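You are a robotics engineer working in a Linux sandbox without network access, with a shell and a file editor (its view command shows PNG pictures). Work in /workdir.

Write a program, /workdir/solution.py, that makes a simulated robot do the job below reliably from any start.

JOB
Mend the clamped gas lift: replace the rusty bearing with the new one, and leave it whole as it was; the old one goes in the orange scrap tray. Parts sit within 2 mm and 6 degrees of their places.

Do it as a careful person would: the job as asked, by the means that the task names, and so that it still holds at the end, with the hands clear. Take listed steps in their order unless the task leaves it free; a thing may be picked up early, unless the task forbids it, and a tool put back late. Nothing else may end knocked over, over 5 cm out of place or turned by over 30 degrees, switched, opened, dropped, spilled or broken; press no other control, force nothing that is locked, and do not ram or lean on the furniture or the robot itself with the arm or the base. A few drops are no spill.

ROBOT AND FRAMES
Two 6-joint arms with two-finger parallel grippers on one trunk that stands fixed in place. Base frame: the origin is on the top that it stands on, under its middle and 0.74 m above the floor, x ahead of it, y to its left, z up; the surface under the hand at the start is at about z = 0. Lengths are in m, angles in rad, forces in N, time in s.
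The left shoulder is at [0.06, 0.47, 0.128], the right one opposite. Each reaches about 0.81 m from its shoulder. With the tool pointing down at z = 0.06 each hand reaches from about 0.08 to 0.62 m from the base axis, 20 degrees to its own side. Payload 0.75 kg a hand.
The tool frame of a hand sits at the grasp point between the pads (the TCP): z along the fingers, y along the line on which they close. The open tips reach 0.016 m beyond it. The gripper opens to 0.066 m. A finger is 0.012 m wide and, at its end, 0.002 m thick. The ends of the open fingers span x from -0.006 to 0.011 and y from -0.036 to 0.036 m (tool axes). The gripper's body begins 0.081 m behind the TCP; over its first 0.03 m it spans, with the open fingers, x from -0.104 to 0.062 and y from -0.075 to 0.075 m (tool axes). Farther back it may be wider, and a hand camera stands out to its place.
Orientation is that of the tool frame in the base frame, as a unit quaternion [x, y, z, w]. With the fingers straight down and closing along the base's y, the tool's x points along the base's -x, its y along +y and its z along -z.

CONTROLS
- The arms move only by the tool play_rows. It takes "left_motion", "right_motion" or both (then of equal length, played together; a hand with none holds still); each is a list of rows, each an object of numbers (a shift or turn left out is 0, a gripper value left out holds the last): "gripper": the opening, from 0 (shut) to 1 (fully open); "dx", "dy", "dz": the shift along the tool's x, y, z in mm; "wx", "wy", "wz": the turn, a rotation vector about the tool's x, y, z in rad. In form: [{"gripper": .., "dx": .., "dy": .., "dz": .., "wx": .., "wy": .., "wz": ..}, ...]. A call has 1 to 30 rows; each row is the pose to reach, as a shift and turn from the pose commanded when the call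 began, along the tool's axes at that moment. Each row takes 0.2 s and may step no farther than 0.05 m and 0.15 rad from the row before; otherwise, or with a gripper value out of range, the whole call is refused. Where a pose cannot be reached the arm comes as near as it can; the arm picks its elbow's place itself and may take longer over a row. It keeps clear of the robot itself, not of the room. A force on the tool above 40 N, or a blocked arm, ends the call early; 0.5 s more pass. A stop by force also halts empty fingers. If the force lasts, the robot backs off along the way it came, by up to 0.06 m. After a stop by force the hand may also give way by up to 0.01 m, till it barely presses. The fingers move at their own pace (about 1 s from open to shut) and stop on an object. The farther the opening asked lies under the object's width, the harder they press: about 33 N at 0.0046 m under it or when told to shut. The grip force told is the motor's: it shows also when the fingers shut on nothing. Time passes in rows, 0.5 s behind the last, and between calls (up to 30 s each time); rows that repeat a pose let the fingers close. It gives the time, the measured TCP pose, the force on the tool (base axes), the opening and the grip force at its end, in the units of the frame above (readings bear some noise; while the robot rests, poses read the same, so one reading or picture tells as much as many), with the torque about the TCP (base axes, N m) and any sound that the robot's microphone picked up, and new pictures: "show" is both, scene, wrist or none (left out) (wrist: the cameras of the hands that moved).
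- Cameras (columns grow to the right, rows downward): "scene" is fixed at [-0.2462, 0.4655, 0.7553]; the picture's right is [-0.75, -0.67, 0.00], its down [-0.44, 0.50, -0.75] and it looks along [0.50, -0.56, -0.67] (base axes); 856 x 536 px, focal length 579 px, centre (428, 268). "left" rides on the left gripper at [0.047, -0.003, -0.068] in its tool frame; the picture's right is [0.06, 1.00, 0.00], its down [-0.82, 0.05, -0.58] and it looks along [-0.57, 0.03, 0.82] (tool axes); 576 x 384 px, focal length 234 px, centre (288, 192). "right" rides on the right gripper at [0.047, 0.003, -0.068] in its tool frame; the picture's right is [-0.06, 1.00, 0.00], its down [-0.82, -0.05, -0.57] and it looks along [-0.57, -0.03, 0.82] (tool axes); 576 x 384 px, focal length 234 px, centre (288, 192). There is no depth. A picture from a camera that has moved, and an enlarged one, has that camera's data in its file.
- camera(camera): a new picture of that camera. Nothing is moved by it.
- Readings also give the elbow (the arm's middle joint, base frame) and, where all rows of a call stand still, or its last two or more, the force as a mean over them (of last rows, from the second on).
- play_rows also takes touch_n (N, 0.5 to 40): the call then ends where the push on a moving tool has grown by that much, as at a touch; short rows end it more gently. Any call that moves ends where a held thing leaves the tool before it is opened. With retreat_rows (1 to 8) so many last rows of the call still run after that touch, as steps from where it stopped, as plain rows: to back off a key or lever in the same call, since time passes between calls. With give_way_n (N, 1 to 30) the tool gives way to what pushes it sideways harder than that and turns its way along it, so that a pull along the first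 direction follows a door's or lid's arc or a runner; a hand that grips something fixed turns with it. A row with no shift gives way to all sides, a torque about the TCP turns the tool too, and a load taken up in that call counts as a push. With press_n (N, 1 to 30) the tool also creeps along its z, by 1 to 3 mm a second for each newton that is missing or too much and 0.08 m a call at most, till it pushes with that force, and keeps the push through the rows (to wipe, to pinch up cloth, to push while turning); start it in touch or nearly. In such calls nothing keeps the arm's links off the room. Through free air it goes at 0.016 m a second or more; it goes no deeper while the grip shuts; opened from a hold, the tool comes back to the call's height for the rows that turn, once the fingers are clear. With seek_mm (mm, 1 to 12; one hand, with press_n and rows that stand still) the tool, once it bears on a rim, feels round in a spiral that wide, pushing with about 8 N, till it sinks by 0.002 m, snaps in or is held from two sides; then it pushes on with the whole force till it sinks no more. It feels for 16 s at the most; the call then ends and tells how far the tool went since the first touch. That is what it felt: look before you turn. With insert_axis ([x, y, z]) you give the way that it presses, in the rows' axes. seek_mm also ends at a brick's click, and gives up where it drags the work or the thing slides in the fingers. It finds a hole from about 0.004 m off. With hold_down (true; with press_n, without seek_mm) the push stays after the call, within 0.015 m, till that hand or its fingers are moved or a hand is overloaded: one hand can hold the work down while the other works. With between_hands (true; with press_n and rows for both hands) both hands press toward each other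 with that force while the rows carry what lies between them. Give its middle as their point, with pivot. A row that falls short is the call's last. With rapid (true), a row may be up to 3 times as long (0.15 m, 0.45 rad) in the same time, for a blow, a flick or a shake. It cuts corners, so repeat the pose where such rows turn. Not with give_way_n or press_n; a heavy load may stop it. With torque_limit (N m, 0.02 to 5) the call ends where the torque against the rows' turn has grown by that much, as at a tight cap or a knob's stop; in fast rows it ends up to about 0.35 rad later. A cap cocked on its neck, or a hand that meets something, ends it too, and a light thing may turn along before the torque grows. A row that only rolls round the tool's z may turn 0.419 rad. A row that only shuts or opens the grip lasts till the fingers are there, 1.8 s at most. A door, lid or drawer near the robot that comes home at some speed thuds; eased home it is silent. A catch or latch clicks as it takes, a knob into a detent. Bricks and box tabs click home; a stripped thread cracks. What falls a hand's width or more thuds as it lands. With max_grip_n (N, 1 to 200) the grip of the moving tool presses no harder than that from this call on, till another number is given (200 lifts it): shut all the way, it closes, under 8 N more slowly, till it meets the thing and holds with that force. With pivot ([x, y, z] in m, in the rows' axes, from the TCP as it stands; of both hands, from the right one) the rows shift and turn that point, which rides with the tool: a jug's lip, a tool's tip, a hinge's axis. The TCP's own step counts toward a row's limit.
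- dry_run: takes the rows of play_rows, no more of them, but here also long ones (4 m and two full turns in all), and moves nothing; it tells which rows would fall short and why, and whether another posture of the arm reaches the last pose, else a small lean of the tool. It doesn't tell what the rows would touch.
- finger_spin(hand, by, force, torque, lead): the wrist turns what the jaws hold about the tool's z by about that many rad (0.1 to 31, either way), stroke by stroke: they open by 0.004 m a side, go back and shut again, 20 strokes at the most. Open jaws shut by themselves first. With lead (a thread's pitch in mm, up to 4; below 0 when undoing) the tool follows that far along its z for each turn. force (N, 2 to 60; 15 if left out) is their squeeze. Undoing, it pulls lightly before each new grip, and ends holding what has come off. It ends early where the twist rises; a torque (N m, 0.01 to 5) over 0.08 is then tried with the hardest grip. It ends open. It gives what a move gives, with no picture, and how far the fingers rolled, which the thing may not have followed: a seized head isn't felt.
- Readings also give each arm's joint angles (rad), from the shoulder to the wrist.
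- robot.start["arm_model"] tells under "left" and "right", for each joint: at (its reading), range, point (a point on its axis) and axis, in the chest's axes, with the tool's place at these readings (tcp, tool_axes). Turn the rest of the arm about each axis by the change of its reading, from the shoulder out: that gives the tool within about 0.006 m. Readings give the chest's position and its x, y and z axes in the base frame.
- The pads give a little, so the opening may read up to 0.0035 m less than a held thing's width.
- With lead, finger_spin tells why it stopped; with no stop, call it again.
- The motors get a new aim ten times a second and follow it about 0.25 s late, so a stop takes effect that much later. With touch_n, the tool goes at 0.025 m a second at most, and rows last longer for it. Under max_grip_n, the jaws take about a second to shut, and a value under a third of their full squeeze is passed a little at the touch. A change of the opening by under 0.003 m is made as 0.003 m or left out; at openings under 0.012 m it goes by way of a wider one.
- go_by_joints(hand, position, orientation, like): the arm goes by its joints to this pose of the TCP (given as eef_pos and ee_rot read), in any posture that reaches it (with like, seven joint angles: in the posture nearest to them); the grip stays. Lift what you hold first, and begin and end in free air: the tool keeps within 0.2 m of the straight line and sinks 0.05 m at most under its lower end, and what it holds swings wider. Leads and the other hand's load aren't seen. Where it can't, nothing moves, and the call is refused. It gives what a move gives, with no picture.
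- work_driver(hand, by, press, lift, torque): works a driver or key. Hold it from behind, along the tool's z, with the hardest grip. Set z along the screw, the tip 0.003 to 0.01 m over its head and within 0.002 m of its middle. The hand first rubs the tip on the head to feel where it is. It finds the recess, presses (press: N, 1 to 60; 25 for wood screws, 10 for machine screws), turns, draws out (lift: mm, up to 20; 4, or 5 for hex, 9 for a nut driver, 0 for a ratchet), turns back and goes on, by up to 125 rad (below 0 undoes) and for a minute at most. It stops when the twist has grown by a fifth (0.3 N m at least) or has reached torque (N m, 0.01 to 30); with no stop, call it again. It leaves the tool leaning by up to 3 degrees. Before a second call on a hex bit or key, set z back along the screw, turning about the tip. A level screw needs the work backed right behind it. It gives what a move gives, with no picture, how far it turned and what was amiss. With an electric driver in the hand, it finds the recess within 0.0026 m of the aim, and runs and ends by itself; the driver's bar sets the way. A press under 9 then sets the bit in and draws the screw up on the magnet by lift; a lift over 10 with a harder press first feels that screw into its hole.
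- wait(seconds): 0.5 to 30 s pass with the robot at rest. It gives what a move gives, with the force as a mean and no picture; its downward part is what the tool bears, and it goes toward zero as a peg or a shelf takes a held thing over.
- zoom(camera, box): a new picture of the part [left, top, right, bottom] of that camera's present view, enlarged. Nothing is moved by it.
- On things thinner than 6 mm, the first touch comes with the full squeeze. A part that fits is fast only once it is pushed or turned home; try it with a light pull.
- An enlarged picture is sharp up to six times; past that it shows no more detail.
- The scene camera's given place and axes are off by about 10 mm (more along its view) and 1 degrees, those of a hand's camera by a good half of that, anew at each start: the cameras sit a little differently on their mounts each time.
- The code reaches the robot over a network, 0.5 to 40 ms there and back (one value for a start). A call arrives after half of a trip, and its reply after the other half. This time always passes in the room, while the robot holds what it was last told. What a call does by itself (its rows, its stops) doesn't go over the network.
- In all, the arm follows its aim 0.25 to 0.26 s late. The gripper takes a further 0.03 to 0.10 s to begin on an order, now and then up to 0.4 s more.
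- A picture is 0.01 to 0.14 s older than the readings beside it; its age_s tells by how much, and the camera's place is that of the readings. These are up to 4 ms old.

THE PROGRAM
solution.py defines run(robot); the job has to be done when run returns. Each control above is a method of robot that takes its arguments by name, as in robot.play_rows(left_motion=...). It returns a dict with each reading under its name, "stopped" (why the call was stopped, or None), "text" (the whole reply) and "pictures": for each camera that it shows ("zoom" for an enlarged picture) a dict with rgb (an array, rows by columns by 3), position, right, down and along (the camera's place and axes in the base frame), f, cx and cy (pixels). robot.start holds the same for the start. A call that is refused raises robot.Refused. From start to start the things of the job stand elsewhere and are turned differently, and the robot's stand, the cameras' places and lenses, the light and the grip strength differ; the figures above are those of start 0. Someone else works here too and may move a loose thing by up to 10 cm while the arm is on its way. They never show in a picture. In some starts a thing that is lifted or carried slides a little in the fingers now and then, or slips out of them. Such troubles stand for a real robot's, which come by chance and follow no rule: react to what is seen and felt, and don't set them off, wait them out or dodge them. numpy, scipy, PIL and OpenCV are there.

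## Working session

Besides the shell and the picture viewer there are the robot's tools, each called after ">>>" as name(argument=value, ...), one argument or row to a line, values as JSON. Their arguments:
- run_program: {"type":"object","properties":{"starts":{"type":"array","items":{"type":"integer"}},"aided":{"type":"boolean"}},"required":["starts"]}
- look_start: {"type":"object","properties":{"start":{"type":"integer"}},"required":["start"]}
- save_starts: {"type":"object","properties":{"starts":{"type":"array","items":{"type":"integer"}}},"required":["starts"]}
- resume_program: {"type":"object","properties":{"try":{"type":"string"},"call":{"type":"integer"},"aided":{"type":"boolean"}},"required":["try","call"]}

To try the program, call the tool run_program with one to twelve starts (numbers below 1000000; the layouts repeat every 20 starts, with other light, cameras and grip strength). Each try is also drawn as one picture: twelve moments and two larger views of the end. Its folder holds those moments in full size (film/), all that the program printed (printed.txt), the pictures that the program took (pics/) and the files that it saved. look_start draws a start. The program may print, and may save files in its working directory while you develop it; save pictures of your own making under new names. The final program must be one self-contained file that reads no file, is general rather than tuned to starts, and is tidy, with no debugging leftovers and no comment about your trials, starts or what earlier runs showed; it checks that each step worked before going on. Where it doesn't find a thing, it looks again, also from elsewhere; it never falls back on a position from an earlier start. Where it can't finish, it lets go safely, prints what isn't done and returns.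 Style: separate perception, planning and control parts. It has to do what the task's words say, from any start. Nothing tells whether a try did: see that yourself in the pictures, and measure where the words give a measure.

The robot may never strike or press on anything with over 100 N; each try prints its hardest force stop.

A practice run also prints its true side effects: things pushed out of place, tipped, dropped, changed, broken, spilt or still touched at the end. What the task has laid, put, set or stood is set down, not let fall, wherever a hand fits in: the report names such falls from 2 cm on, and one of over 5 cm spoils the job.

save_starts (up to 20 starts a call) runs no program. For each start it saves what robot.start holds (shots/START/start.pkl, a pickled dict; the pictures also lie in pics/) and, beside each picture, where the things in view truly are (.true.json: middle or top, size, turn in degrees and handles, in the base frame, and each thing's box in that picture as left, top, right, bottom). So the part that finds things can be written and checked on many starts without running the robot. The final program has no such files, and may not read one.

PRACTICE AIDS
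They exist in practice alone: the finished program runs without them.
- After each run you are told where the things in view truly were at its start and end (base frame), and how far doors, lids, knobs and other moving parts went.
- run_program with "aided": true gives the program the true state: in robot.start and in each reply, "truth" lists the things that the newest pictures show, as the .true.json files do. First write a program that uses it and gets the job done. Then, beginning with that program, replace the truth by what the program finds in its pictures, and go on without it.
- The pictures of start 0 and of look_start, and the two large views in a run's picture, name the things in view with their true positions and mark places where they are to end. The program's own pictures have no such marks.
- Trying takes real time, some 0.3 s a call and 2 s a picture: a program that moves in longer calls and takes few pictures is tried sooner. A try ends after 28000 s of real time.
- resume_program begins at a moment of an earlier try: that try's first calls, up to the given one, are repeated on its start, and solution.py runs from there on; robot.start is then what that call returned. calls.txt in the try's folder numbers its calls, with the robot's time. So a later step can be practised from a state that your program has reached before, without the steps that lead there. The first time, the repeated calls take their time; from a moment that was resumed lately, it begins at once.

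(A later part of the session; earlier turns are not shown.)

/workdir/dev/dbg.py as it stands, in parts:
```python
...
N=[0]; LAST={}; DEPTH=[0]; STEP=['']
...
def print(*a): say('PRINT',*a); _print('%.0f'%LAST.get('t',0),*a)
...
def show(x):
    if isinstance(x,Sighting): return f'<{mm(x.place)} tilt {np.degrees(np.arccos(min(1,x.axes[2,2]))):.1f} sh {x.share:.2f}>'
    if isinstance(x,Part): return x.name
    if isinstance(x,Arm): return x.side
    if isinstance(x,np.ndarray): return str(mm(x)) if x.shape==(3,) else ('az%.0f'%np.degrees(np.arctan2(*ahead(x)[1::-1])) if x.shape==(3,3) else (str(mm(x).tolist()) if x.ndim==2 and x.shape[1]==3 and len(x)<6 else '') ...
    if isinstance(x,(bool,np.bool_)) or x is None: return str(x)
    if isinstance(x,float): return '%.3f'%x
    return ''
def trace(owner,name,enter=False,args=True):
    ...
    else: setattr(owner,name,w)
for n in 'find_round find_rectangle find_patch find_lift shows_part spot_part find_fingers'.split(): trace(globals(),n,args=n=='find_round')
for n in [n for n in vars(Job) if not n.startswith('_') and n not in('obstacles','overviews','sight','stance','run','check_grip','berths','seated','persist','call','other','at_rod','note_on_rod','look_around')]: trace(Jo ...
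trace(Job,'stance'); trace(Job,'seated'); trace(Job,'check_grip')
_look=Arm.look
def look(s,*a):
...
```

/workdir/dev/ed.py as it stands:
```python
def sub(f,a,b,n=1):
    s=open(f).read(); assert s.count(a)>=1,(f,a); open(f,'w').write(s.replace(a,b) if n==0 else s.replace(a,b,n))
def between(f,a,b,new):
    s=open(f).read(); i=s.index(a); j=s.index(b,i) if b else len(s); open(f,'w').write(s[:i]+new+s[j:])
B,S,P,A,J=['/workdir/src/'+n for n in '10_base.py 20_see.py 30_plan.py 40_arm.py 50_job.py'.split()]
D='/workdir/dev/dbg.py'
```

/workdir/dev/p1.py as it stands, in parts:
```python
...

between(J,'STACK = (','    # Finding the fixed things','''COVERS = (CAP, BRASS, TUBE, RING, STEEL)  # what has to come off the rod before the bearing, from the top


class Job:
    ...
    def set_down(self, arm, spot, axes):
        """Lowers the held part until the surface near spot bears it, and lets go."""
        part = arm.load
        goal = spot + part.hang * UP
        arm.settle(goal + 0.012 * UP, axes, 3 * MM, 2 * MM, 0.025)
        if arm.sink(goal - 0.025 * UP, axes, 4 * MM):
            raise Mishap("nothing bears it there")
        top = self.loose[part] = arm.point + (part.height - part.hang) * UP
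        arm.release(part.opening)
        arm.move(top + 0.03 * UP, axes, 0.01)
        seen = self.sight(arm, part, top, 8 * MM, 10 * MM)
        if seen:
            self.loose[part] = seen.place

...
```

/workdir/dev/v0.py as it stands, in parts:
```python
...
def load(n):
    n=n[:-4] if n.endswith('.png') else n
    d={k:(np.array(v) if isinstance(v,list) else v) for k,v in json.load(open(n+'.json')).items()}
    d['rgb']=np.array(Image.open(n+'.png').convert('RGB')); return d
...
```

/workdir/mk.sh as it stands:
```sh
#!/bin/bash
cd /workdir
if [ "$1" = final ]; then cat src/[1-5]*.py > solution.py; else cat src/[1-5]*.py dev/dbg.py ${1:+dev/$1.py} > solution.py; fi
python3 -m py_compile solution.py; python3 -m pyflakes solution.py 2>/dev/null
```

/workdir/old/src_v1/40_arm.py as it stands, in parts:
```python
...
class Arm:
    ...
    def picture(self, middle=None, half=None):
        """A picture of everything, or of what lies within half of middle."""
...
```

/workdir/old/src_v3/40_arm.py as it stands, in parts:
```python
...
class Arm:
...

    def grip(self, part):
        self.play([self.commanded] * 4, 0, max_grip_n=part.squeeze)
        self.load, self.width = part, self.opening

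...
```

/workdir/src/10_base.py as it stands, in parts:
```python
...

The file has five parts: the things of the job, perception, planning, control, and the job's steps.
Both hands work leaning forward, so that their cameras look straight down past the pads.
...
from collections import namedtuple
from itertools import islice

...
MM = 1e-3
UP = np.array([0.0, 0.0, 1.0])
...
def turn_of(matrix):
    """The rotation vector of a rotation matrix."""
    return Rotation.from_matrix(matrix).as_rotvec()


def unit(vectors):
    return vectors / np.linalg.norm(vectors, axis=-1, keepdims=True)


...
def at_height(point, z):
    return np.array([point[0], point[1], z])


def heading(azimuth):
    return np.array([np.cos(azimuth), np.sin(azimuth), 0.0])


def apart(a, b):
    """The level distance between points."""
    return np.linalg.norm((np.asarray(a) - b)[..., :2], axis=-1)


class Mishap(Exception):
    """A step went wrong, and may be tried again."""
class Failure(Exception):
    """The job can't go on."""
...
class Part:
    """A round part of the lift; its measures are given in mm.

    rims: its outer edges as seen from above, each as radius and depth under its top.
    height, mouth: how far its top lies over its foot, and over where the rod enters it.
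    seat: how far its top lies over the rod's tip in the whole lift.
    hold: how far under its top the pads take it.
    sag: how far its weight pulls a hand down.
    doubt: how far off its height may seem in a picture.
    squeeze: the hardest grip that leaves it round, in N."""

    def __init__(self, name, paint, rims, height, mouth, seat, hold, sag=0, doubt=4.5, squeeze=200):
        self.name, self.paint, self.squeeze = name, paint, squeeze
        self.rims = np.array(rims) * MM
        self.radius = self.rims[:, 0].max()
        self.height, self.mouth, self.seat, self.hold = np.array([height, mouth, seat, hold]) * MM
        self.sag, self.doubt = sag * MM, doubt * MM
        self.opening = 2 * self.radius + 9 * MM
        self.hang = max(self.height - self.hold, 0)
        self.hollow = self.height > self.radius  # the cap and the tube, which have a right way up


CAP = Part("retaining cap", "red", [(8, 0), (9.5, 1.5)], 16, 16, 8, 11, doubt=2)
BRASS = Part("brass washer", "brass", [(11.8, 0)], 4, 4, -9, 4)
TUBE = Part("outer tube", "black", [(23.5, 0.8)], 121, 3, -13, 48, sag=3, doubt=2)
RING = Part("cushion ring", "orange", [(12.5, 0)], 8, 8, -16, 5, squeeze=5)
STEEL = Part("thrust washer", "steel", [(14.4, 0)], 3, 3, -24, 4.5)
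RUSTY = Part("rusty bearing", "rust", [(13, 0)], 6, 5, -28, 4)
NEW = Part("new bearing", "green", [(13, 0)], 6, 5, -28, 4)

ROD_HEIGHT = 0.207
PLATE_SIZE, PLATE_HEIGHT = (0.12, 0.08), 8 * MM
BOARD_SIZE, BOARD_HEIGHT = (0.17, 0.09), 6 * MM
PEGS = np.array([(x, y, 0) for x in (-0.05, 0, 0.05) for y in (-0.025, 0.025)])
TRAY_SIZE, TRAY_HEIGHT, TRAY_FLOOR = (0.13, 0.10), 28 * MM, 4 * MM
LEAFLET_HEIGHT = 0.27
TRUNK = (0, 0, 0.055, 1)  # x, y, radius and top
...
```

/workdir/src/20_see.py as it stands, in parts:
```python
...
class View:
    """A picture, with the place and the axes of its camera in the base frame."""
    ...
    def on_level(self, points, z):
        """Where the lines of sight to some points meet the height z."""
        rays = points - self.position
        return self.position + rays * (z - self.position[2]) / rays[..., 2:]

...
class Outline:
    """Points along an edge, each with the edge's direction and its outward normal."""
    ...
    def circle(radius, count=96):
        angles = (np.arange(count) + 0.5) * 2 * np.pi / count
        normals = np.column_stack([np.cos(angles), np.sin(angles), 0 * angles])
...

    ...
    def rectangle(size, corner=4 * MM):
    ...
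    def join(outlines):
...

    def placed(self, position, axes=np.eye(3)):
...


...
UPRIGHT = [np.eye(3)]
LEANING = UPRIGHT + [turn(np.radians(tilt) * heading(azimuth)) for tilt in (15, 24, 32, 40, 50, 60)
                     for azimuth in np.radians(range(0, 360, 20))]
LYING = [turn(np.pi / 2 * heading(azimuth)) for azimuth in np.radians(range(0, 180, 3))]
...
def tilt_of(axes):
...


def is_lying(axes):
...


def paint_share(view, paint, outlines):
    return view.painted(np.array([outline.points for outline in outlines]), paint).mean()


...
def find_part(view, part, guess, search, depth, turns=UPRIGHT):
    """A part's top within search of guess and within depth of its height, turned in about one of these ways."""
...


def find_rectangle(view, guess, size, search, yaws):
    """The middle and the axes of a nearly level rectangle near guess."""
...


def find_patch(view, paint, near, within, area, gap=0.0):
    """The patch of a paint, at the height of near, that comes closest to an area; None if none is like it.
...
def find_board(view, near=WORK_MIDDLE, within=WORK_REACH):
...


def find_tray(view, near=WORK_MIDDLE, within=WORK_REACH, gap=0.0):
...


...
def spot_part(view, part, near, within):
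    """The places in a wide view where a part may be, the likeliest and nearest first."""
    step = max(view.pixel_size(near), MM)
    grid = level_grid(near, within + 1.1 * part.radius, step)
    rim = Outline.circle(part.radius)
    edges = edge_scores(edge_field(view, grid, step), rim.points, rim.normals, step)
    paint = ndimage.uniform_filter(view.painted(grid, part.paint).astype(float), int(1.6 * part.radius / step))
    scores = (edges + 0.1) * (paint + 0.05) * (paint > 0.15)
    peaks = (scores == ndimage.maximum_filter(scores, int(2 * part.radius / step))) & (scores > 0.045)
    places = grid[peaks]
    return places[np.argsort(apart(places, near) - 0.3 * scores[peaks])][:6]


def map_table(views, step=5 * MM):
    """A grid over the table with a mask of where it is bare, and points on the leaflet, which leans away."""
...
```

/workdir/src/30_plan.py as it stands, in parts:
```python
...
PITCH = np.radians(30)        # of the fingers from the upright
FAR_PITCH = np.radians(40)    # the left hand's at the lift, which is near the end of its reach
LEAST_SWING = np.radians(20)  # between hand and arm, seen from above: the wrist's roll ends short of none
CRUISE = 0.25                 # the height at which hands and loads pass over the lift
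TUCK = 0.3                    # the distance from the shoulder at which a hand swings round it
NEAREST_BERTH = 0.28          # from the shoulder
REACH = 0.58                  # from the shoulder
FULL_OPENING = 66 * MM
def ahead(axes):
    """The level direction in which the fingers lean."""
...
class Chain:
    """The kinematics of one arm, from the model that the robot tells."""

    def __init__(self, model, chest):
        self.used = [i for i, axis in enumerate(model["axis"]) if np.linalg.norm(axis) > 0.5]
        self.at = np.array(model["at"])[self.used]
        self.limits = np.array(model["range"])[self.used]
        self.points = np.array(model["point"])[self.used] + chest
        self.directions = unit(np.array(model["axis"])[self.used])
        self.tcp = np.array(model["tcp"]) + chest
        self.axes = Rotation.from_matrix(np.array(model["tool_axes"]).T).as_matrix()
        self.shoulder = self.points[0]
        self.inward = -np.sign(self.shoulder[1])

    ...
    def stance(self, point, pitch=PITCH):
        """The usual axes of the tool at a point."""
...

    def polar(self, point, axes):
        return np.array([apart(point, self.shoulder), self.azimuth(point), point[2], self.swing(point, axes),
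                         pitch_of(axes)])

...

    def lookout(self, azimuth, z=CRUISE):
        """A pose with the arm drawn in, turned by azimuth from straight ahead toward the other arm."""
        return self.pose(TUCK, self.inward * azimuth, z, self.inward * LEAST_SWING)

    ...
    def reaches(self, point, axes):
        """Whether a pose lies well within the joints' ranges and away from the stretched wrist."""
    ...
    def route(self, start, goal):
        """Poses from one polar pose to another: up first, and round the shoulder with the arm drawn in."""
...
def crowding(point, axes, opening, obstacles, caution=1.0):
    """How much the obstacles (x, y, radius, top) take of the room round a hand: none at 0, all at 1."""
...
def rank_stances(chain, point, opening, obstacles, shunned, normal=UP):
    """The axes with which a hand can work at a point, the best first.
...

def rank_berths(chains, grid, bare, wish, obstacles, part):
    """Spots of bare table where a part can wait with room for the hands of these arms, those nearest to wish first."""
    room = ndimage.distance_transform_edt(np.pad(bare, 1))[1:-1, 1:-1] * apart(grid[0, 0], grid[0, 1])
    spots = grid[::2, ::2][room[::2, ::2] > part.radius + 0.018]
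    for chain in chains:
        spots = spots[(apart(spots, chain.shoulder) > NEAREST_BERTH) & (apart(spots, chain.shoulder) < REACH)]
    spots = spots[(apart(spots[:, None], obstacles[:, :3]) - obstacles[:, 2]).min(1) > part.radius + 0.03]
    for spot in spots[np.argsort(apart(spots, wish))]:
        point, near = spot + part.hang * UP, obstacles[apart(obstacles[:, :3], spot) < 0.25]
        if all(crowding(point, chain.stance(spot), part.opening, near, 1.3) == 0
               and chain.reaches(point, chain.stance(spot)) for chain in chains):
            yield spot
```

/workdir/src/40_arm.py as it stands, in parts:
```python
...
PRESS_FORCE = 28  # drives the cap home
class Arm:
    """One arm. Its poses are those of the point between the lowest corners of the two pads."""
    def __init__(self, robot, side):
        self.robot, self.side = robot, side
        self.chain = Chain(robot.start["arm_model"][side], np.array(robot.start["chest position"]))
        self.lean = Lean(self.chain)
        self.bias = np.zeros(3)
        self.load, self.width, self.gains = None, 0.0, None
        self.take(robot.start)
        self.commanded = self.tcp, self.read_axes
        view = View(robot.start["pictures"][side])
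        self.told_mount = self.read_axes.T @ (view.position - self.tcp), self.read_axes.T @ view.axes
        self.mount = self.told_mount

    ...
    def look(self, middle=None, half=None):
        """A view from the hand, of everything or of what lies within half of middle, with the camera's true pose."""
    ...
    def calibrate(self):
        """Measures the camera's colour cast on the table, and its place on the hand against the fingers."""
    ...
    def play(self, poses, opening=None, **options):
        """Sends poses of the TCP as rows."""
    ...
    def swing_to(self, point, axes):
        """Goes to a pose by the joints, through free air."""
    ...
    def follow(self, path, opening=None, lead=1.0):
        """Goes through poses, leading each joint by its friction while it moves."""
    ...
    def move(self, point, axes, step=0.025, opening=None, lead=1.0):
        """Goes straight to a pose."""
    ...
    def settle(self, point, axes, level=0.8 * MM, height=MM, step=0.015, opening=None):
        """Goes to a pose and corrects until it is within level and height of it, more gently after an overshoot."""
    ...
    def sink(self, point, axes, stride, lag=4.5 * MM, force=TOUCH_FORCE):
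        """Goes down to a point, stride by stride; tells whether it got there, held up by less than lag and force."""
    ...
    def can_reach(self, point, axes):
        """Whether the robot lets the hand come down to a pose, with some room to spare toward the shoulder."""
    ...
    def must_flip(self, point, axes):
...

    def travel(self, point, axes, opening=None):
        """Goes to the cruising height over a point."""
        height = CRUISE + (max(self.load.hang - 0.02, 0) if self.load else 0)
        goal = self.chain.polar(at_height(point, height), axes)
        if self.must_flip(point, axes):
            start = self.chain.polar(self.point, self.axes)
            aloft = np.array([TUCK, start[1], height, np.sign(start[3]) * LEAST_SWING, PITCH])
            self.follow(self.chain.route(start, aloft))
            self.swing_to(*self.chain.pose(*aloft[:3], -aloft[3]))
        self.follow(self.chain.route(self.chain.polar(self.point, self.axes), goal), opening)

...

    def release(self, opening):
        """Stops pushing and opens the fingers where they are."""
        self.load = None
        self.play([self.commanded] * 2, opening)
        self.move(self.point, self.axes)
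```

View /workdir/m.png

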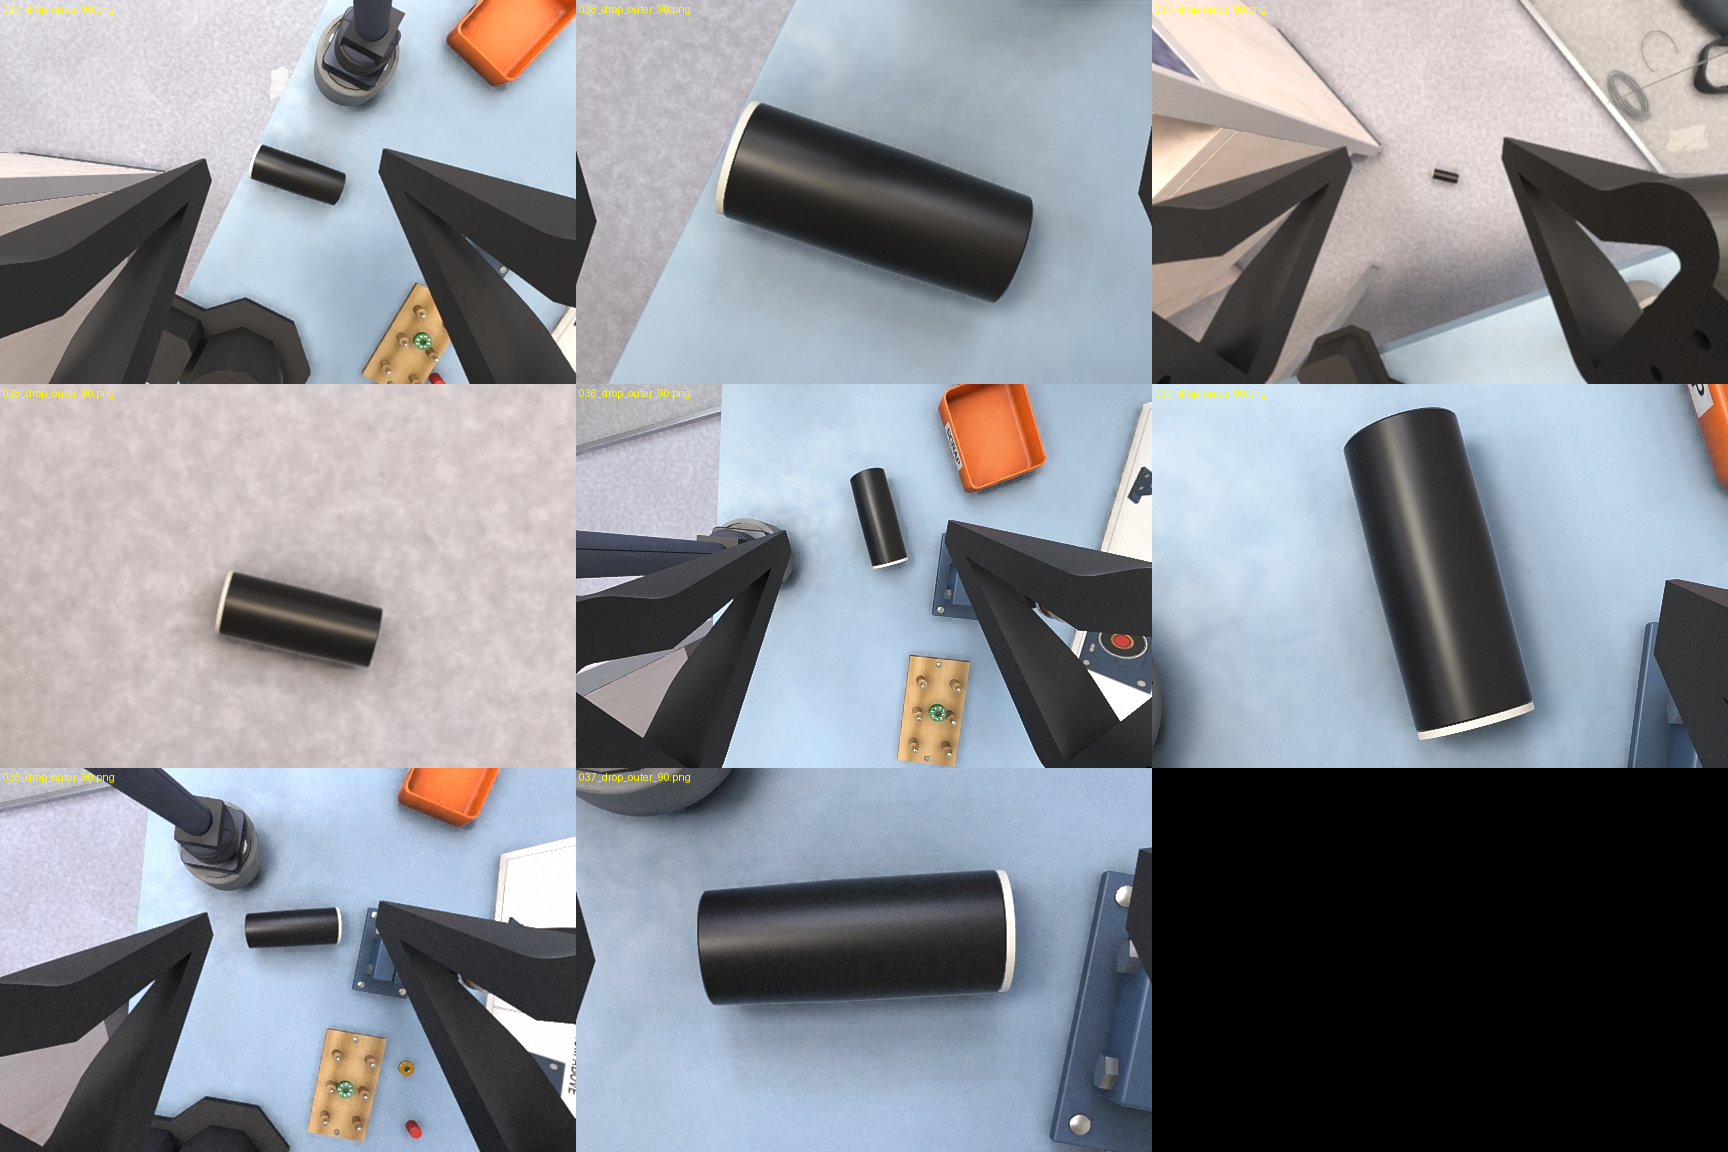

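```bash
cd /workdir && cp -r src old/src_v4 && python3 - <<'E'
import sys; sys.path.insert(0,'/workdir/dev')
from ed import *
# ---- base
sub(B,'''The file has five parts: the things of the job, perception, planning, control, and the job's steps.''','''The file has six parts: the things of the job, perception, planning, control, scouting, and the job's steps.''')
between(B,'    rims: its outer edges','CAP = Part','''    rims: the outer edges of its top as seen from above, each as radius and depth under the top.
    height, mouth: how far its top lies over its foot, and over where the rod enters it.
    seat: how far its top lies over the rod's tip in the whole lift.
    hold: how far under its top the pads take it.
    flare: how much its radius grows from its rims to its middle.
    sag: how far its weight pulls a hand down.
    doubt: how far off its height may seem in a picture.
    squeeze: the hardest grip that leaves it round, in N."""

    def __init__(self, name, paint, rims, height, mouth, seat, hold, flare=0.0, sag=0, doubt=4.5, squeeze=200):
        self.name, self.paint, self.squeeze = name, paint, squeeze
        self.rims = np.array(rims) * MM
        self.radius = self.rims[:, 0].max() + flare * MM
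        self.height, self.mouth, self.seat, self.hold = np.array([height, mouth, seat, hold]) * MM
        self.sag, self.doubt = sag * MM, doubt * MM
        self.opening = 2 * self.radius + max(9 * MM, 0.6 * self.radius)
        self.hang = max(self.height - self.hold, 0)
        self.hollow = self.height > self.radius  # the cap and the tube, which have a right way up


''')
sub(B,'121, 3, -13, 48, sag=3','121, 3, -13, 48, flare=1.5, sag=3')
sub(B,'''ROD_HEIGHT = 0.207''','''COVERS = (CAP, BRASS, TUBE, RING, STEEL)  # what has to come off the rod before the bearing, from the top

ROD_HEIGHT = 0.207''')
# ---- see
sub(S,'''def paint_share(''','''def is_toppled(axes):
    """Whether a part lies on its side or stands on its head."""
    return axes[2, 2] < 0.1


def paint_share(''')
sub(S,'rim = Outline.circle(part.radius)\n','rim = Outline.circle(part.rims[-1, 0])\n')
# ---- plan
sub(P,'''LEAST_SWING = ''','''BACK_PITCH = np.radians(-35)  # with which a toppled part is set down; the tube needs more
TUBE_PITCH = np.radians(-50)
LEAST_SWING = ''')
between(P,'def rank_berths',None,'''class Bench:
    """What is known of the table and of the things on it."""

    def __init__(self):
        self.tips, self.levels = {}, {}  # the rod's tip and the table's height, as each side's hand measures them
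        self.stack = {part: part.seat for part in COVERS + (RUSTY,)}  # what is on the rod, and how far over its tip
        self.loose = {}  # the tops of the parts that are off the rod
        self.board = self.tray = self.table = None
        self.leaflet = np.zeros((0, 3))

    def seated(self, part):
        return self.stack.get(part) == part.seat

    def note_on_rod(self, side, part, top):
        """Notes how high a part is on the rod: in its seat, unless its top is clearly seen elsewhere."""
        height = top[2] - self.tips[side][2]
        self.stack[part] = part.seat if abs(height - part.seat) < part.doubt else height
        self.loose.pop(part, None)

    def obstacles(self, side, but=None):
        """What stands on the table, as upright cylinders: x, y, radius and top."""
        tip, level = self.tips.get(side, self.tips["left"]), self.levels.get(side, 0)
        rows = [TRUNK, (*tip[:2], 0.03 if TUBE in self.stack else 0.016, level + ROD_HEIGHT + CAP.seat),
                (*tip[:2], 0.045, level + 0.045), (*tip[:2], np.hypot(*PLATE_SIZE) / 2, level + PLATE_HEIGHT)]
        rows += [(*peg[:2], radius * MM, self.board.place[2] + top * MM) for radius, top in ((7, 12), (3, 20))
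                 for peg in self.board.place + PEGS @ self.board.axes.T]
        rows += [(*top[:2], part.radius, top[2]) for part, top in self.loose.items() if part is not but]
        rows += [(*point[:2], 0.01, point[2]) for point in self.leaflet]
        if self.tray:
            rim = Outline.rectangle(TRAY_SIZE, 0).placed(self.tray.place, self.tray.axes).points[::2]
            rows += [(*point[:2], 2 * MM, level + TRAY_HEIGHT) for point in rim]
        return np.array(rows)

    def berths(self, part, chains, pitch):
        """Spots of bare table where a part can wait with room for the hands of some arms, the best first.

        The tube waits beside the lift, all else in the open before a shoulder."""
        (grid, bare), obstacles = self.table, self.obstacles(chains[0].side, part)
        wish = chains[0].shoulder + [0.38, 0, 0]
        if len(chains) > 1 or (part is TUBE and pitch == PITCH):
            wish = self.tips["right"] - [0.1, 0.04, 0]
        room = ndimage.distance_transform_edt(np.pad(bare, 1))[1:-1, 1:-1] * apart(grid[0, 0], grid[0, 1])
        spots = grid[::2, ::2][room[::2, ::2] > (part.radius if pitch == PITCH else part.height) + 0.018]
        for chain in chains:
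            spots = spots[(apart(spots, chain.shoulder) > NEAREST_BERTH) & (apart(spots, chain.shoulder) < REACH)]
        spots = spots[(apart(spots[:, None], obstacles[:, :3]) - obstacles[:, 2]).min(1) > part.radius + 0.03]
        for spot in spots[np.argsort(apart(spots, wish))]:
            point, near = spot + part.hang * UP, obstacles[apart(obstacles[:, :3], spot) < 0.3]
            if all(crowding(point, axes, part.opening, near, 1.3) == 0 and chain.reaches(point, axes)
                   for chain in chains for axes in (chain.stance(spot, each) for each in {PITCH, pitch})):
                yield at_height(spot, self.levels[chains[0].side])

    def lookout(self, chain, place):
        """The pose at the cruising height that comes nearest over a place with room for the hand."""
        azimuth = chain.inward * np.clip(chain.inward * chain.azimuth(place), -0.8, 1.7)
        for distance in np.linspace(np.clip(apart(place, chain.shoulder), NEAREST_BERTH, REACH), NEAREST_BERTH, 10):
            pose = chain.pose(distance, azimuth, CRUISE, chain.inward * LEAST_SWING)
            if chain.reaches(*pose) and crowding(*pose, FULL_OPENING, self.obstacles(chain.side)) == 0:
                break
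        return pose

    def haunts(self, chain, part):
        """The places round which an arm looks for a loose part, from where it was last outward."""
        last = self.loose[part]
        places = [chain.pose(distance, chain.inward * azimuth, 0, 0)[0] for distance, azimuth in
                  ((TUCK, -0.5), (0.5, 0), (TUCK, 0.3), (TUCK, 1), (0.5, 0.7), (0.5, 1.3), (TUCK, 1.7))]
        return [last] + sorted(places, key=lambda place: apart(place, last))


''')
sub(P,'''    def __init__(self, model, chest):
''','''    def __init__(self, side, model, chest):
        self.side = side
''')
sub(P,'''    def lookout(self, azimuth, z=CRUISE):
        """A pose with the arm drawn in''','''    def tucked(self, azimuth, z=CRUISE):
        """A pose with the arm drawn in''')
sub(P,'''    def polar(self''','''    def rod_stance(self, tip):
        return self.stance(tip, FAR_PITCH if self.side == "left" else PITCH)

    def polar(self''')
# ---- arm
sub(A,'Chain(robot.start["arm_model"]','Chain(side, robot.start["arm_model"]')
sub(A,'''        self.load, self.width, self.gains = None, 0.0, None
''','''        self.load, self.hang, self.width = None, 0.0, 0.0  # the held part, its reach under the pads and its width
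        self.partner, self.parked = None, True
        self.gains = None
''')
between(A,'    def travel(self','    def release','''    def fly(self, point, axes, opening=None):
        """Goes to the cruising height over a point."""
        height = CRUISE + (max(self.hang - 0.02, 0) if self.load else 0)
        goal = self.chain.polar(at_height(point, height), axes)
        if self.must_flip(point, axes):
            start = self.chain.polar(self.point, self.axes)
            aloft = np.array([TUCK, start[1], height, np.sign(start[3]) * LEAST_SWING, PITCH])
            self.follow(self.chain.route(start, aloft))
            self.swing_to(*self.chain.pose(*aloft[:3], -aloft[3]))
        self.follow(self.chain.route(self.chain.polar(self.point, self.axes), goal), opening)

    def park(self):
        """Withdraws to the arm's own side."""
        if not self.parked:
            self.fly(*self.chain.tucked(0))
            self.parked = True

    def travel(self, point, axes, opening=None):
        """Goes to the cruising height over a point, once the other arm is out of the way."""
        self.partner.park()
        self.parked = False
        self.fly(point, axes, opening)

    def best_stance(self, point, opening, obstacles, shunned=(), normal=UP):
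        """The axes with which the hand best works at a point; None if it can't."""
        stances = rank_stances(self.chain, point, opening, obstacles, shunned, normal)
        return next((axes for axes in stances if self.can_reach(point, axes)), None)

    def grip(self, part, hang):
        self.play([self.commanded] * 4, 0, max_grip_n=part.squeeze)
        self.load, self.hang, self.width = part, hang, self.opening

''')
E
cat > src/45_scout.py <<'E'
# ---------------------------------------------------------------------------------------------------------
# Scouting
# ---------------------------------------------------------------------------------------------------------

class Scout:
    """Takes the hands' cameras to where they can find things, and notes on the bench what they show."""

    def __init__(self, robot, bench):
        self.robot, self.bench = robot, bench

    # The fixed things

    def overviews(self, arm):
        """Wide views: from the scene camera, then from a hand on its way round its shoulder."""
        yield View(self.robot.start["pictures"]["scene"])
        yield View(self.robot.camera(camera="scene")["pictures"]["scene"])
        yield from self.look_round(arm, (0.7, 1.1, 0.3))

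    @staticmethod
    def look_round(arm, azimuths):
        for azimuth in azimuths:
            arm.travel(*arm.chain.tucked(azimuth))
            yield arm.look()

    def spot(self, arm, find, name):
        for view in self.overviews(arm):
            sighting = find(view)
            if sighting:
                return sighting
        raise Mishap(f"the {name} can't be found")

    @staticmethod
    def wake(arm):
        """Turns a hand into its working posture at its own side, and calibrates its camera."""
        arm.partner.park()
        point, axes = arm.chain.tucked(0, LEAFLET_HEIGHT + 0.07)
        arm.swing_to(point, axes)
        for z in (0.12, 0.18, 0.08):
            arm.move(at_height(point, z), axes, opening=FULL_OPENING)
            if arm.calibrate():
                return
        raise Mishap(f"the {arm.side} camera doesn't show the fingers")

    def level_on_board(self, arm, axes):
        """Levels a hand, just over the board, against the board's face."""
        bench = self.bench
        yaws = turn_of(bench.board.axes)[2] + np.radians(range(-8, 9, 2))
        for _ in range(3):
            arm.move(bench.board.place + 0.08 * UP, axes, opening=FULL_OPENING)
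            board = find_rectangle(arm.look(), bench.board.place, BOARD_SIZE, 0.025, yaws)
            if board.share < 0.7:
                return False
            bench.board = board._replace(place=arm.level(board.axes[:, 2], board.place))
            bench.levels[arm.side] = bench.board.place[2] - BOARD_HEIGHT
            if tilt_of(board.axes) < np.radians(1):
                return True
        return False

    def measure_board(self, arm):
        bench = self.bench
        bench.board = self.spot(arm, find_board, "peg board")
        for _ in range(3):
            arm.travel(bench.board.place, arm.chain.stance(bench.board.place))
            bench.board = find_board(arm.look(), bench.board.place, 0.2) or bench.board
            axes = arm.best_stance(bench.board.place + 0.08 * UP, FULL_OPENING, bench.obstacles(arm.side))
            if axes is not None:
                arm.travel(bench.board.place, axes)
                if self.level_on_board(arm, axes):
                    return
        raise Mishap("the peg board can't be measured")

    def level_on_lift(self, arm, tip):
        """Levels a hand, just over the whole lift, against the line from its plate to its cap."""
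        tube = self.sight(arm, TUBE, tip + TUBE.seat * UP, 5 * MM, 20 * MM)
        cap = tube and self.sight(arm, CAP, tube.place + (CAP.seat - TUBE.seat) * UP, 3 * MM, 3 * MM)
        if not cap:
            return False
        foot = cap.place - (CAP.seat + ROD_HEIGHT - PLATE_HEIGHT) * UP
        plate = find_rectangle(arm.look(foot, 0.11), foot, PLATE_SIZE, 0.035, np.radians(range(0, 180, 3)))
        if plate.share < 0.3:
            return False
        up = unit(cap.place - plate.place)
        self.bench.tips[arm.side] = arm.level(up, cap.place) - CAP.seat * UP
        return up[2] > np.cos(np.radians(1))

    def measure_lift(self, arm, tip):
        """Finds the rod's tip under the cap, near tip, and levels the hand there."""
        axes = arm.chain.rod_stance(tip)
        back = -0.05 * ahead(axes)
        arm.travel(tip + back, axes, FULL_OPENING)
        for _ in range(7):
            patch = find_patch(arm.look(tip, 0.07), CAP.paint, tip + CAP.seat * UP, 0.07, np.pi * CAP.radius ** 2)
            if patch:
                tip = at_height(patch.place, tip[2])
            if patch and apart(tip, arm.point) < 8 * MM:
                if self.level_on_lift(arm, tip):
                    self.bench.levels.setdefault(arm.side, self.bench.tips[arm.side][2] - ROD_HEIGHT)
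                    return
                tip = self.bench.tips.get(arm.side, tip)
            arm.move(at_height(tip + (0 if patch else 2 * back), CRUISE + 0.01), axes)
        raise Mishap(f"the {arm.side} hand can't measure the lift")

    def survey(self, left, right):
        """Calibrates both hands, and finds the lift, the board, the leaflet and the bare table."""
        bench = self.bench
        self.wake(left)
        self.measure_lift(left, self.spot(left, find_lift, "lift").place)
        views = [left.look(), *self.look_round(left, (1.1, 0.5))]
        self.wake(right)
        self.measure_board(right)
        bench.loose[NEW] = bench.board.place + NEW.height * UP
        views += self.look_round(right, (-0.2, 0.4, 1.2))
        self.measure_lift(right, bench.tips["left"])
        bench.table, bench.leaflet = map_table(views + [right.look()])

    def approach_tray(self, arm):
        """Brings a hand over the middle of the tray; gives the middle of its floor and the hand's axes there."""
        bench, level = self.bench, self.bench.levels[arm.side]
        bench.tray = bench.tray or self.spot(arm, find_tray, "scrap tray")
        arm.travel(*bench.lookout(arm.chain, bench.tray.place - 0.1 * heading(arm.chain.azimuth(bench.tray.place))))
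        bench.tray = find_tray(arm.look(), bench.tray.place, 0.25, 0.06) or self.spot(arm, find_tray, "scrap tray")
        axes = arm.best_stance(at_height(bench.tray.place, level + TRAY_FLOOR), RUSTY.opening,
                               bench.obstacles(arm.side, RUSTY))
        if axes is None:
            raise Mishap("the hand doesn't fit into the tray")
        arm.travel(bench.tray.place, axes)
        for _ in range(3):
            tray = self.look_into_tray(arm, axes)
            if tray is None or apart(tray.place, arm.point) > 0.04:
                break
            bench.tray = tray
            if apart(tray.place, arm.point) < 8 * MM:
                return at_height(tray.place, level + TRAY_FLOOR), axes
        raise Mishap("the tray isn't where it was")

    def look_into_tray(self, arm, axes):
        arm.move(at_height(self.bench.tray.place, self.bench.levels[arm.side] + 0.075), axes)
        return find_tray(arm.look(), self.bench.tray.place, 0.2, 0.06)

    # The parts

    @staticmethod
    def sight(arm, part, guess, search, depth, turns=UPRIGHT):
        """A part's top within search of guess and within depth of its height; or None."""
        size = max(part.radius, part.height / 2) if is_lying(turns[0]) else part.radius
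        return find_part(arm.look(guess, size + search + 3 * MM), part, guess, search, depth, turns)

    def hover(self, arm, part, top, axes, depth, turns=UPRIGHT):
        """Brings the open fingers just over a part's top, and sights it from there."""
        arm.settle(top + 0.015 * UP, axes, 2 * MM, 3 * MM, 0.025, part.opening)
        seen = self.sight(arm, part, top, 8 * MM, depth, turns)
        if seen is None:
            raise Mishap("it isn't where it should be")
        return seen

    def hover_on_rod(self, arm, part):
        """Hovers over the topmost part on the rod, and notes its height; gives its top."""
        tip = self.bench.tips[arm.side]
        top = self.hover(arm, part, tip + self.bench.stack[part] * UP, arm.chain.rod_stance(tip), 6 * MM).place
        self.bench.note_on_rod(arm.side, part, top)
        return top

    def look_on_rod(self, arm, part):
        """Notes whether a part is the topmost on the rod, and how high."""
        tip = self.bench.tips[arm.side]
        axes = arm.chain.rod_stance(tip)
        arm.travel(tip, axes, part.opening)
        arm.move(tip + (part.mouth + 0.015) * UP, axes)
        seen = self.sight(arm, part, tip + (part.seat + part.mouth) / 2 * UP, 8 * MM,
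                          (part.mouth - part.seat) / 2 + 2 * MM)
        self.bench.stack.pop(part, None)
        if seen:
            self.bench.note_on_rod(arm.side, part, seen.place)

    def check_grip(self, arm):
        """Where the held part's top is from the pads' corners, in the tool frame."""
        seen = self.sight(arm, arm.load, arm.point + arm.load.hold * UP, 9 * MM, 5 * MM)
        if seen is None:
            raise Mishap("it doesn't sit squarely in the fingers")
        return arm.axes.T @ (seen.place - arm.point)

    def locate(self, arm, part, near, within):
        """A loose part within some distance of near, however it lies, as the hand sees it from where it is."""
        level = self.bench.levels[arm.side]
        near = at_height(near, level + part.height)
        view = arm.look(near, within + part.radius)
        for guess in spot_part(view, part, near, within):
            seen = [self.sight(arm, part, guess, 5 * MM, 25 * MM, UPRIGHT if part.hollow else LEANING)]
            if not (seen[0] and seen[0].share > 0.85):
                seen.append(self.sight(arm, part, view.on_level(guess, level + 2 * part.radius),
                                       max(6 * MM, 0.6 * part.height), 15 * MM, LYING))
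            seen = [each for each in seen if each and each.place[2] > level - 0.012
                    + (2 * part.radius if is_lying(each.axes) else part.height)]
            if seen:
                return max(seen, key=lambda each: each.share)
        return None

    def look_over(self, arm, part, near):
        arm.travel(*self.bench.lookout(arm.chain, near), FULL_OPENING)
        return self.locate(arm, part, near if apart(near, arm.point) < 0.15 else arm.point, 0.25)

    def search(self, arm, part):
        """Finds a loose part: where it was last, else with both hands all over the table. Or None."""
        for finder in (arm, arm.partner):
            for near in self.bench.haunts(finder.chain, part):
                seen = self.look_over(finder, part, near)
                if seen and apart(seen.place, finder.point) > 0.06:
                    seen = self.look_over(finder, part, seen.place)
                if seen:
                    self.bench.loose[part] = seen.place
                    return seen
        return None


E
cat > src/50_job.py <<'E'
# ---------------------------------------------------------------------------------------------------------
# The job
# ---------------------------------------------------------------------------------------------------------

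ATTEMPTS = 8


class Job:
    def __init__(self, robot):
        self.robot = robot
        self.left, self.right = Arm(robot, "left"), Arm(robot, "right")
        self.left.partner, self.right.partner = self.right, self.left
        self.bench = Bench()
        self.scout = Scout(robot, self.bench)
        self.shunned = []  # the axes with which a hand has failed to pick up the present part
        self.missed = set()  # the parts for which a whole search has been in vain

    @property
    def busy(self):
        return self.right if self.left.parked else self.left

    # Taking hold

    @staticmethod
    def grasp(arm, part, top, axes, hold, flush):
        """Takes hold of a part, hold under its top; flush says that the pads feel their way to what it lies on."""
        goal = top - hold * UP - MM * ahead(axes)
        if arm.sink(goal - (0.012 if flush else -2 * MM) * UP, axes, max(3.5 * MM, hold / 4)):
            arm.settle(goal, axes, step=5 * MM)
        elif arm.point[2] > goal[2] + 7 * MM:
            raise Mishap("something is in the way")
        else:
            goal[2] = arm.point[2]
            arm.settle(goal + 2.5 * MM * UP, axes, height=1.5 * MM)
            arm.move(goal - 2.5 * MM * UP, axes, 2 * MM)
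        arm.grip(part)
        if not -(9 * MM if part is TUBE else 6 * MM) < arm.opening - 2 * part.radius < 2 * MM:
            arm.release(part.opening)
            raise Mishap("the fingers missed it")
        return goal

    def take_off(self, arm, part):
        """Draws a part off the rod."""
        bench = self.bench
        tip = bench.tips[arm.side]
        axes = arm.chain.rod_stance(tip)
        arm.travel(tip, axes)
        top = self.scout.hover_on_rod(arm, part)
        if part is CAP and RUSTY in bench.stack and list(bench.loose) == [NEW]:
            tip = bench.tips[arm.side] = top - CAP.seat * UP
            bench.stack[CAP] = CAP.seat
        top[2] = (top[2] + 2 * (tip[2] + bench.stack[part])) / 3
        goal = self.grasp(arm, part, top, axes, part.hold, part is BRASS and bench.seated(part))
        del bench.stack[part]
        arm.move(at_height(goal, tip[2] + part.hang + 0.012), axes, 8 * MM if part is TUBE else 4 * MM)
        self.scout.check_grip(arm)

    def pick_up(self, arm, part, found):
        """Picks up a loose part; tells whether the hand has room for that."""
        lying, flat = is_lying(found.axes), abs(found.axes[2, 2]) > np.cos(np.radians(12))
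        hold, turns = (1.4 * part.radius, LYING) if lying else (part.hold, UPRIGHT if flat else LEANING)
        axes = arm.best_stance(found.place - hold * UP, part.opening, self.bench.obstacles(arm.side, part),
                               self.shunned, UP if flat else found.axes[:, 2])
        if axes is None:
            return False
        arm.travel(found.place, axes)
        arm.move(found.place + 0.06 * UP, axes)
        seen = self.scout.sight(arm, part, found.place, 0.03, 0.02, turns)
        if seen is None:
            raise Mishap("it isn't where it should be")
        seen = self.scout.hover(arm, part, seen.place, axes, 8 * MM, turns)
        self.shunned.append(axes)
        goal = self.grasp(arm, part, seen.place, axes, hold, part.hang == 0 and not lying)
        del self.bench.loose[part]
        if is_toppled(found.axes):
            arm.hang = np.hypot(part.radius, part.height / 2) + 0.015
        arm.move(goal + 0.025 * UP, axes, 5 * MM)
        self.shunned.clear()
        return True

    def fetch(self, arm, part):
        """Takes a part from wherever it is, squarely and the right way up.

        One that is out of reach is handed over by way of the table, one that leans is first laid flat, and one
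        that has toppled is set down on its far side until it stands."""
        if part in self.bench.stack:
            return self.take_off(arm, part)
        for _ in range(ATTEMPTS):
            found = self.scout.search(arm, part)
            if found is None:
                return self.miss(part)
            holder = next((each for each in (arm, arm.partner) if self.pick_up(each, part, found)), None)
            if holder is None:
                raise Failure(f"no hand reaches the {part.name}")
            if is_toppled(found.axes):
                self.lay_aside(holder, pitch=TUBE_PITCH if part is TUBE else BACK_PITCH)
            elif holder is not arm:
                self.lay_aside(holder, arm)
            elif tilt_of(found.axes) > np.radians(12):
                self.lay_aside(arm)
            else:
                return None
        raise Mishap("it doesn't come to stand")

    def miss(self, part):
        """Gives a part up that has twice not been found."""
        if part in self.missed:
            raise Failure(f"the {part.name} can't be found")
        self.missed.add(part)
        del self.bench.loose[part]
        raise Mishap("it isn't on the table")

    # Letting go

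    def set_down(self, arm, spot, axes, leave):
        """Lowers the held part until the surface near spot bears it, lets go, and rises into the axes leave."""
        part = arm.load
        arm.settle(spot + (arm.hang + 0.015) * UP, axes, 3 * MM, 2 * MM, 0.025)
        if arm.sink(spot - 0.025 * UP, axes, 3.5 * MM):
            raise Mishap("nothing bears it there")
        top = self.bench.loose[part] = at_height(arm.point, spot[2] + part.height)
        arm.release(part.opening)
        arm.move(top + 0.03 * UP, leave, 0.01)
        seen = self.scout.sight(arm, part, top, 10 * MM, 10 * MM)
        if seen:
            self.bench.loose[part] = seen.place

    def lay_aside(self, arm, *others, pitch=PITCH):
        """Sets the held part down on the table with some pitch of the hand, within reach of other arms too."""
        part = arm.load
        for spot in islice(self.bench.berths(part, [each.chain for each in (arm,) + others], pitch), 40):
            axes = arm.chain.stance(spot)
            if arm.can_reach(spot + part.hang * UP, axes):
                arm.travel(spot, axes)
                if pitch != PITCH:
                    arm.move(spot + (arm.hang + 0.04) * UP, axes)
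                return self.set_down(arm, spot, arm.chain.stance(spot, pitch), axes)
        raise Failure(f"there is no free spot for the {part.name}")

    def thread(self, arm):
        """Lowers the held part over the rod, down to its seat."""
        part, tip = arm.load, self.bench.tips[arm.side]
        axes = arm.chain.rod_stance(tip)
        arm.travel(tip, axes)
        held = axes @ self.scout.check_grip(arm)
        arm.settle(tip + (part.height + 8 * MM) * UP - held, axes, 1.5 * MM, 3 * MM)
        if part is TUBE and not arm.sink(tip + (part.mouth + 8 * MM) * UP - held, axes, 15 * MM, 8 * MM):
            raise Mishap("it doesn't go over the cylinder")
        for shift in np.array([(0, 0, 0), (0, 0, 0), (0, 1, 0), (0, -1, 0), (1, 0, 0), (-1, 0, 0)]) * MM:
            aim = tip + shift - axes @ self.scout.check_grip(arm)
            arm.settle(aim + (part.mouth + 3 * MM) * UP, axes, 0.5 * MM, 1.8 * MM, 3 * MM)
            arm.sink(aim + (part.mouth - 8 * MM - part.sag) * UP, axes, 3.7 * MM, 5.5 * MM)
            if arm.point[2] < aim[2] + part.mouth - 2.5 * MM:
                break
        else:
            raise Mishap("it doesn't go on the rod")
        if part is CAP:
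            arm.sink(aim + (part.seat - 0.028) * UP, axes, 5 * MM, 0.03, PRESS_FORCE)
            arm.move(aim + part.seat * UP, axes, 5 * MM)
        else:
            arm.sink(aim + (part.seat - 3 * MM) * UP, axes, 7 * MM, 7 * MM)
        self.bench.stack[part] = part.seat
        arm.release(part.opening)

    # The steps

    def survey(self, _):
        self.scout.survey(self.left, self.right)

    def remove(self, part):
        self.fetch(self.right, part)
        self.lay_aside(self.right)

    def scrap(self, part):
        arm = self.left
        self.fetch(arm, part)
        floor, axes = self.scout.approach_tray(arm)
        self.set_down(arm, floor, axes, axes)
        tray, seen = self.scout.look_into_tray(arm, axes), self.scout.locate(arm, part, floor, 0.04)
        if not (tray and seen and apart(tray.place, seen.place) < min(TRAY_SIZE) / 2):
            raise Mishap("it isn't in the tray")

    def mount(self, part):
        if not self.bench.seated(part):
            self.fetch(self.right, part)
            self.thread(self.right)
            self.scout.hover_on_rod(self.right, part)
        if not self.bench.seated(part):
            raise Mishap("it doesn't sit in its place")

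    def withdraw(self, _):
        self.busy.park()

    def recover(self, part):
        """After a mishap, gets the hand free and empty, and notes what has become of the part."""
        arm, bench = self.busy, self.bench
        arm.bias = np.zeros(3)
        if arm.load:
            self.lay_aside(arm)
        elif part and part not in bench.loose:
            bench.loose[part] = at_height(arm.point, bench.levels[arm.side] + part.height)
            arm.release(part.opening)
            self.scout.look_on_rod(arm, part)

    def persist(self, name, step, part):
        """Does a step, beginning again after each mishap."""
        for attempt in range(ATTEMPTS):
            try:
                if attempt:
                    self.recover(part)
                return step(part)
            except (Mishap, self.robot.Refused) as mishap:
                print(f"Trying to {name}: {mishap}")
        raise Failure(f"{ATTEMPTS} attempts have failed")

    def give_up(self):
        """Sets down what the hand holds, right under it if it gets nowhere else, and withdraws."""
        arm = self.busy
        with suppress(Failure, Mishap, self.robot.Refused):
            if arm.load:
                self.lay_aside(arm)
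        with suppress(Mishap, self.robot.Refused):
            if arm.load:
                arm.sink(at_height(arm.point, -0.02), arm.axes, 5 * MM)
                arm.release(FULL_OPENING)
            arm.park()

    def run(self):
        steps = ([("find the things", self.survey, None)]
                 + [(f"take off the {part.name}", self.remove, part) for part in COVERS]
                 + [(f"put the {RUSTY.name} into the tray", self.scrap, RUSTY)]
                 + [(f"put on the {part.name}", self.mount, part) for part in (NEW,) + COVERS[::-1]]
                 + [("withdraw the hands", self.withdraw, None)])
        for done, step in enumerate(steps):
            try:
                self.persist(*step)
            except Failure as failure:
                self.give_up()
                print(f"Stopped: {failure}. Not done: {', '.join(name for name, _, _ in steps[done:])}.")
                return
        print("The lift is mended, and the rusty bearing lies in the tray.")


def run(robot):
    Job(robot).run()
E
python3 - <<'E'
import sys; sys.path.insert(0,'/workdir/dev')
from ed import *
sub(B,'from itertools import islice','from contextlib import suppress\nfrom itertools import islice')
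sub(A,'''    def grip(self, part, hang):
        self.play([self.commanded] * 4, 0, max_grip_n=part.squeeze)
        self.load, self.hang, self.width = part, hang, self.opening''','''    def grip(self, part):
        self.play([self.commanded] * 4, 0, max_grip_n=part.squeeze)
        self.load, self.hang, self.width = part, part.hang, self.opening''')
between(D,"for n in 'find_round","_look=Arm.look","""for n in 'find_part find_rectangle find_patch find_lift spot_part find_fingers'.split(): trace(globals(),n,args=n=='find_part')
for n in 'take_off pick_up fetch set_down lay_aside thread remove scrap mount recover give_up'.split(): trace(Job,n,True)
for n in 'measure_board measure_lift approach_tray look_on_rod look_over search locate hover'.split(): trace(Scout,n,True)
trace(Arm,'best_stance'); trace(Bench,'seated'); trace(Scout,'check_grip')
""")
sub('/workdir/dev/ed.py',"D='/workdir/dev/dbg.py'","D='/workdir/dev/dbg.py'; C='/workdir/src/45_scout.py'")
E
tail -c 300 src/30_plan.py | cat -A | tail -5; tail -c 200 src/40_arm.py | cat -A | tail -4; ./mk.sh; grep -h "snap\|pop" runs/021*/log.txt | sed 's/  */ /g' | cut -c1-140 | awk '{$1="";$2="";print}' | sort | uniq -c
```

```text
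        places = [chain.pose(distance, chain.inward * azimuth, 0, 0)[0] for distance, azimuth in$
                  ((TUCK, -0.5), (0.5, 0), (TUCK, 0.3), (TUCK, 1), (0.5, 0.7), (0.5, 1.3), (TUCK, 1.7))]$
        return [last] + sorted(places, key=lambda place: apart(place, last))$
$
$
        self.play([self.commanded] * 2, opening)$
        self.move(self.point, self.axes)$
$
$
     12   !! play_rows {'heard': 'pop'}
      7   !! play_rows {'heard': 'snap'}
```

```bash
cd /workdir && python3 - <<'E'
import sys; sys.path.insert(0,'/workdir/dev')
from ed import *
sub(J,'at_height(arm.point, spot[2] + part.height)\n','arm.point + (part.height - part.hang) * UP\n')
E
./mk.sh
```

```text
(no output)
```

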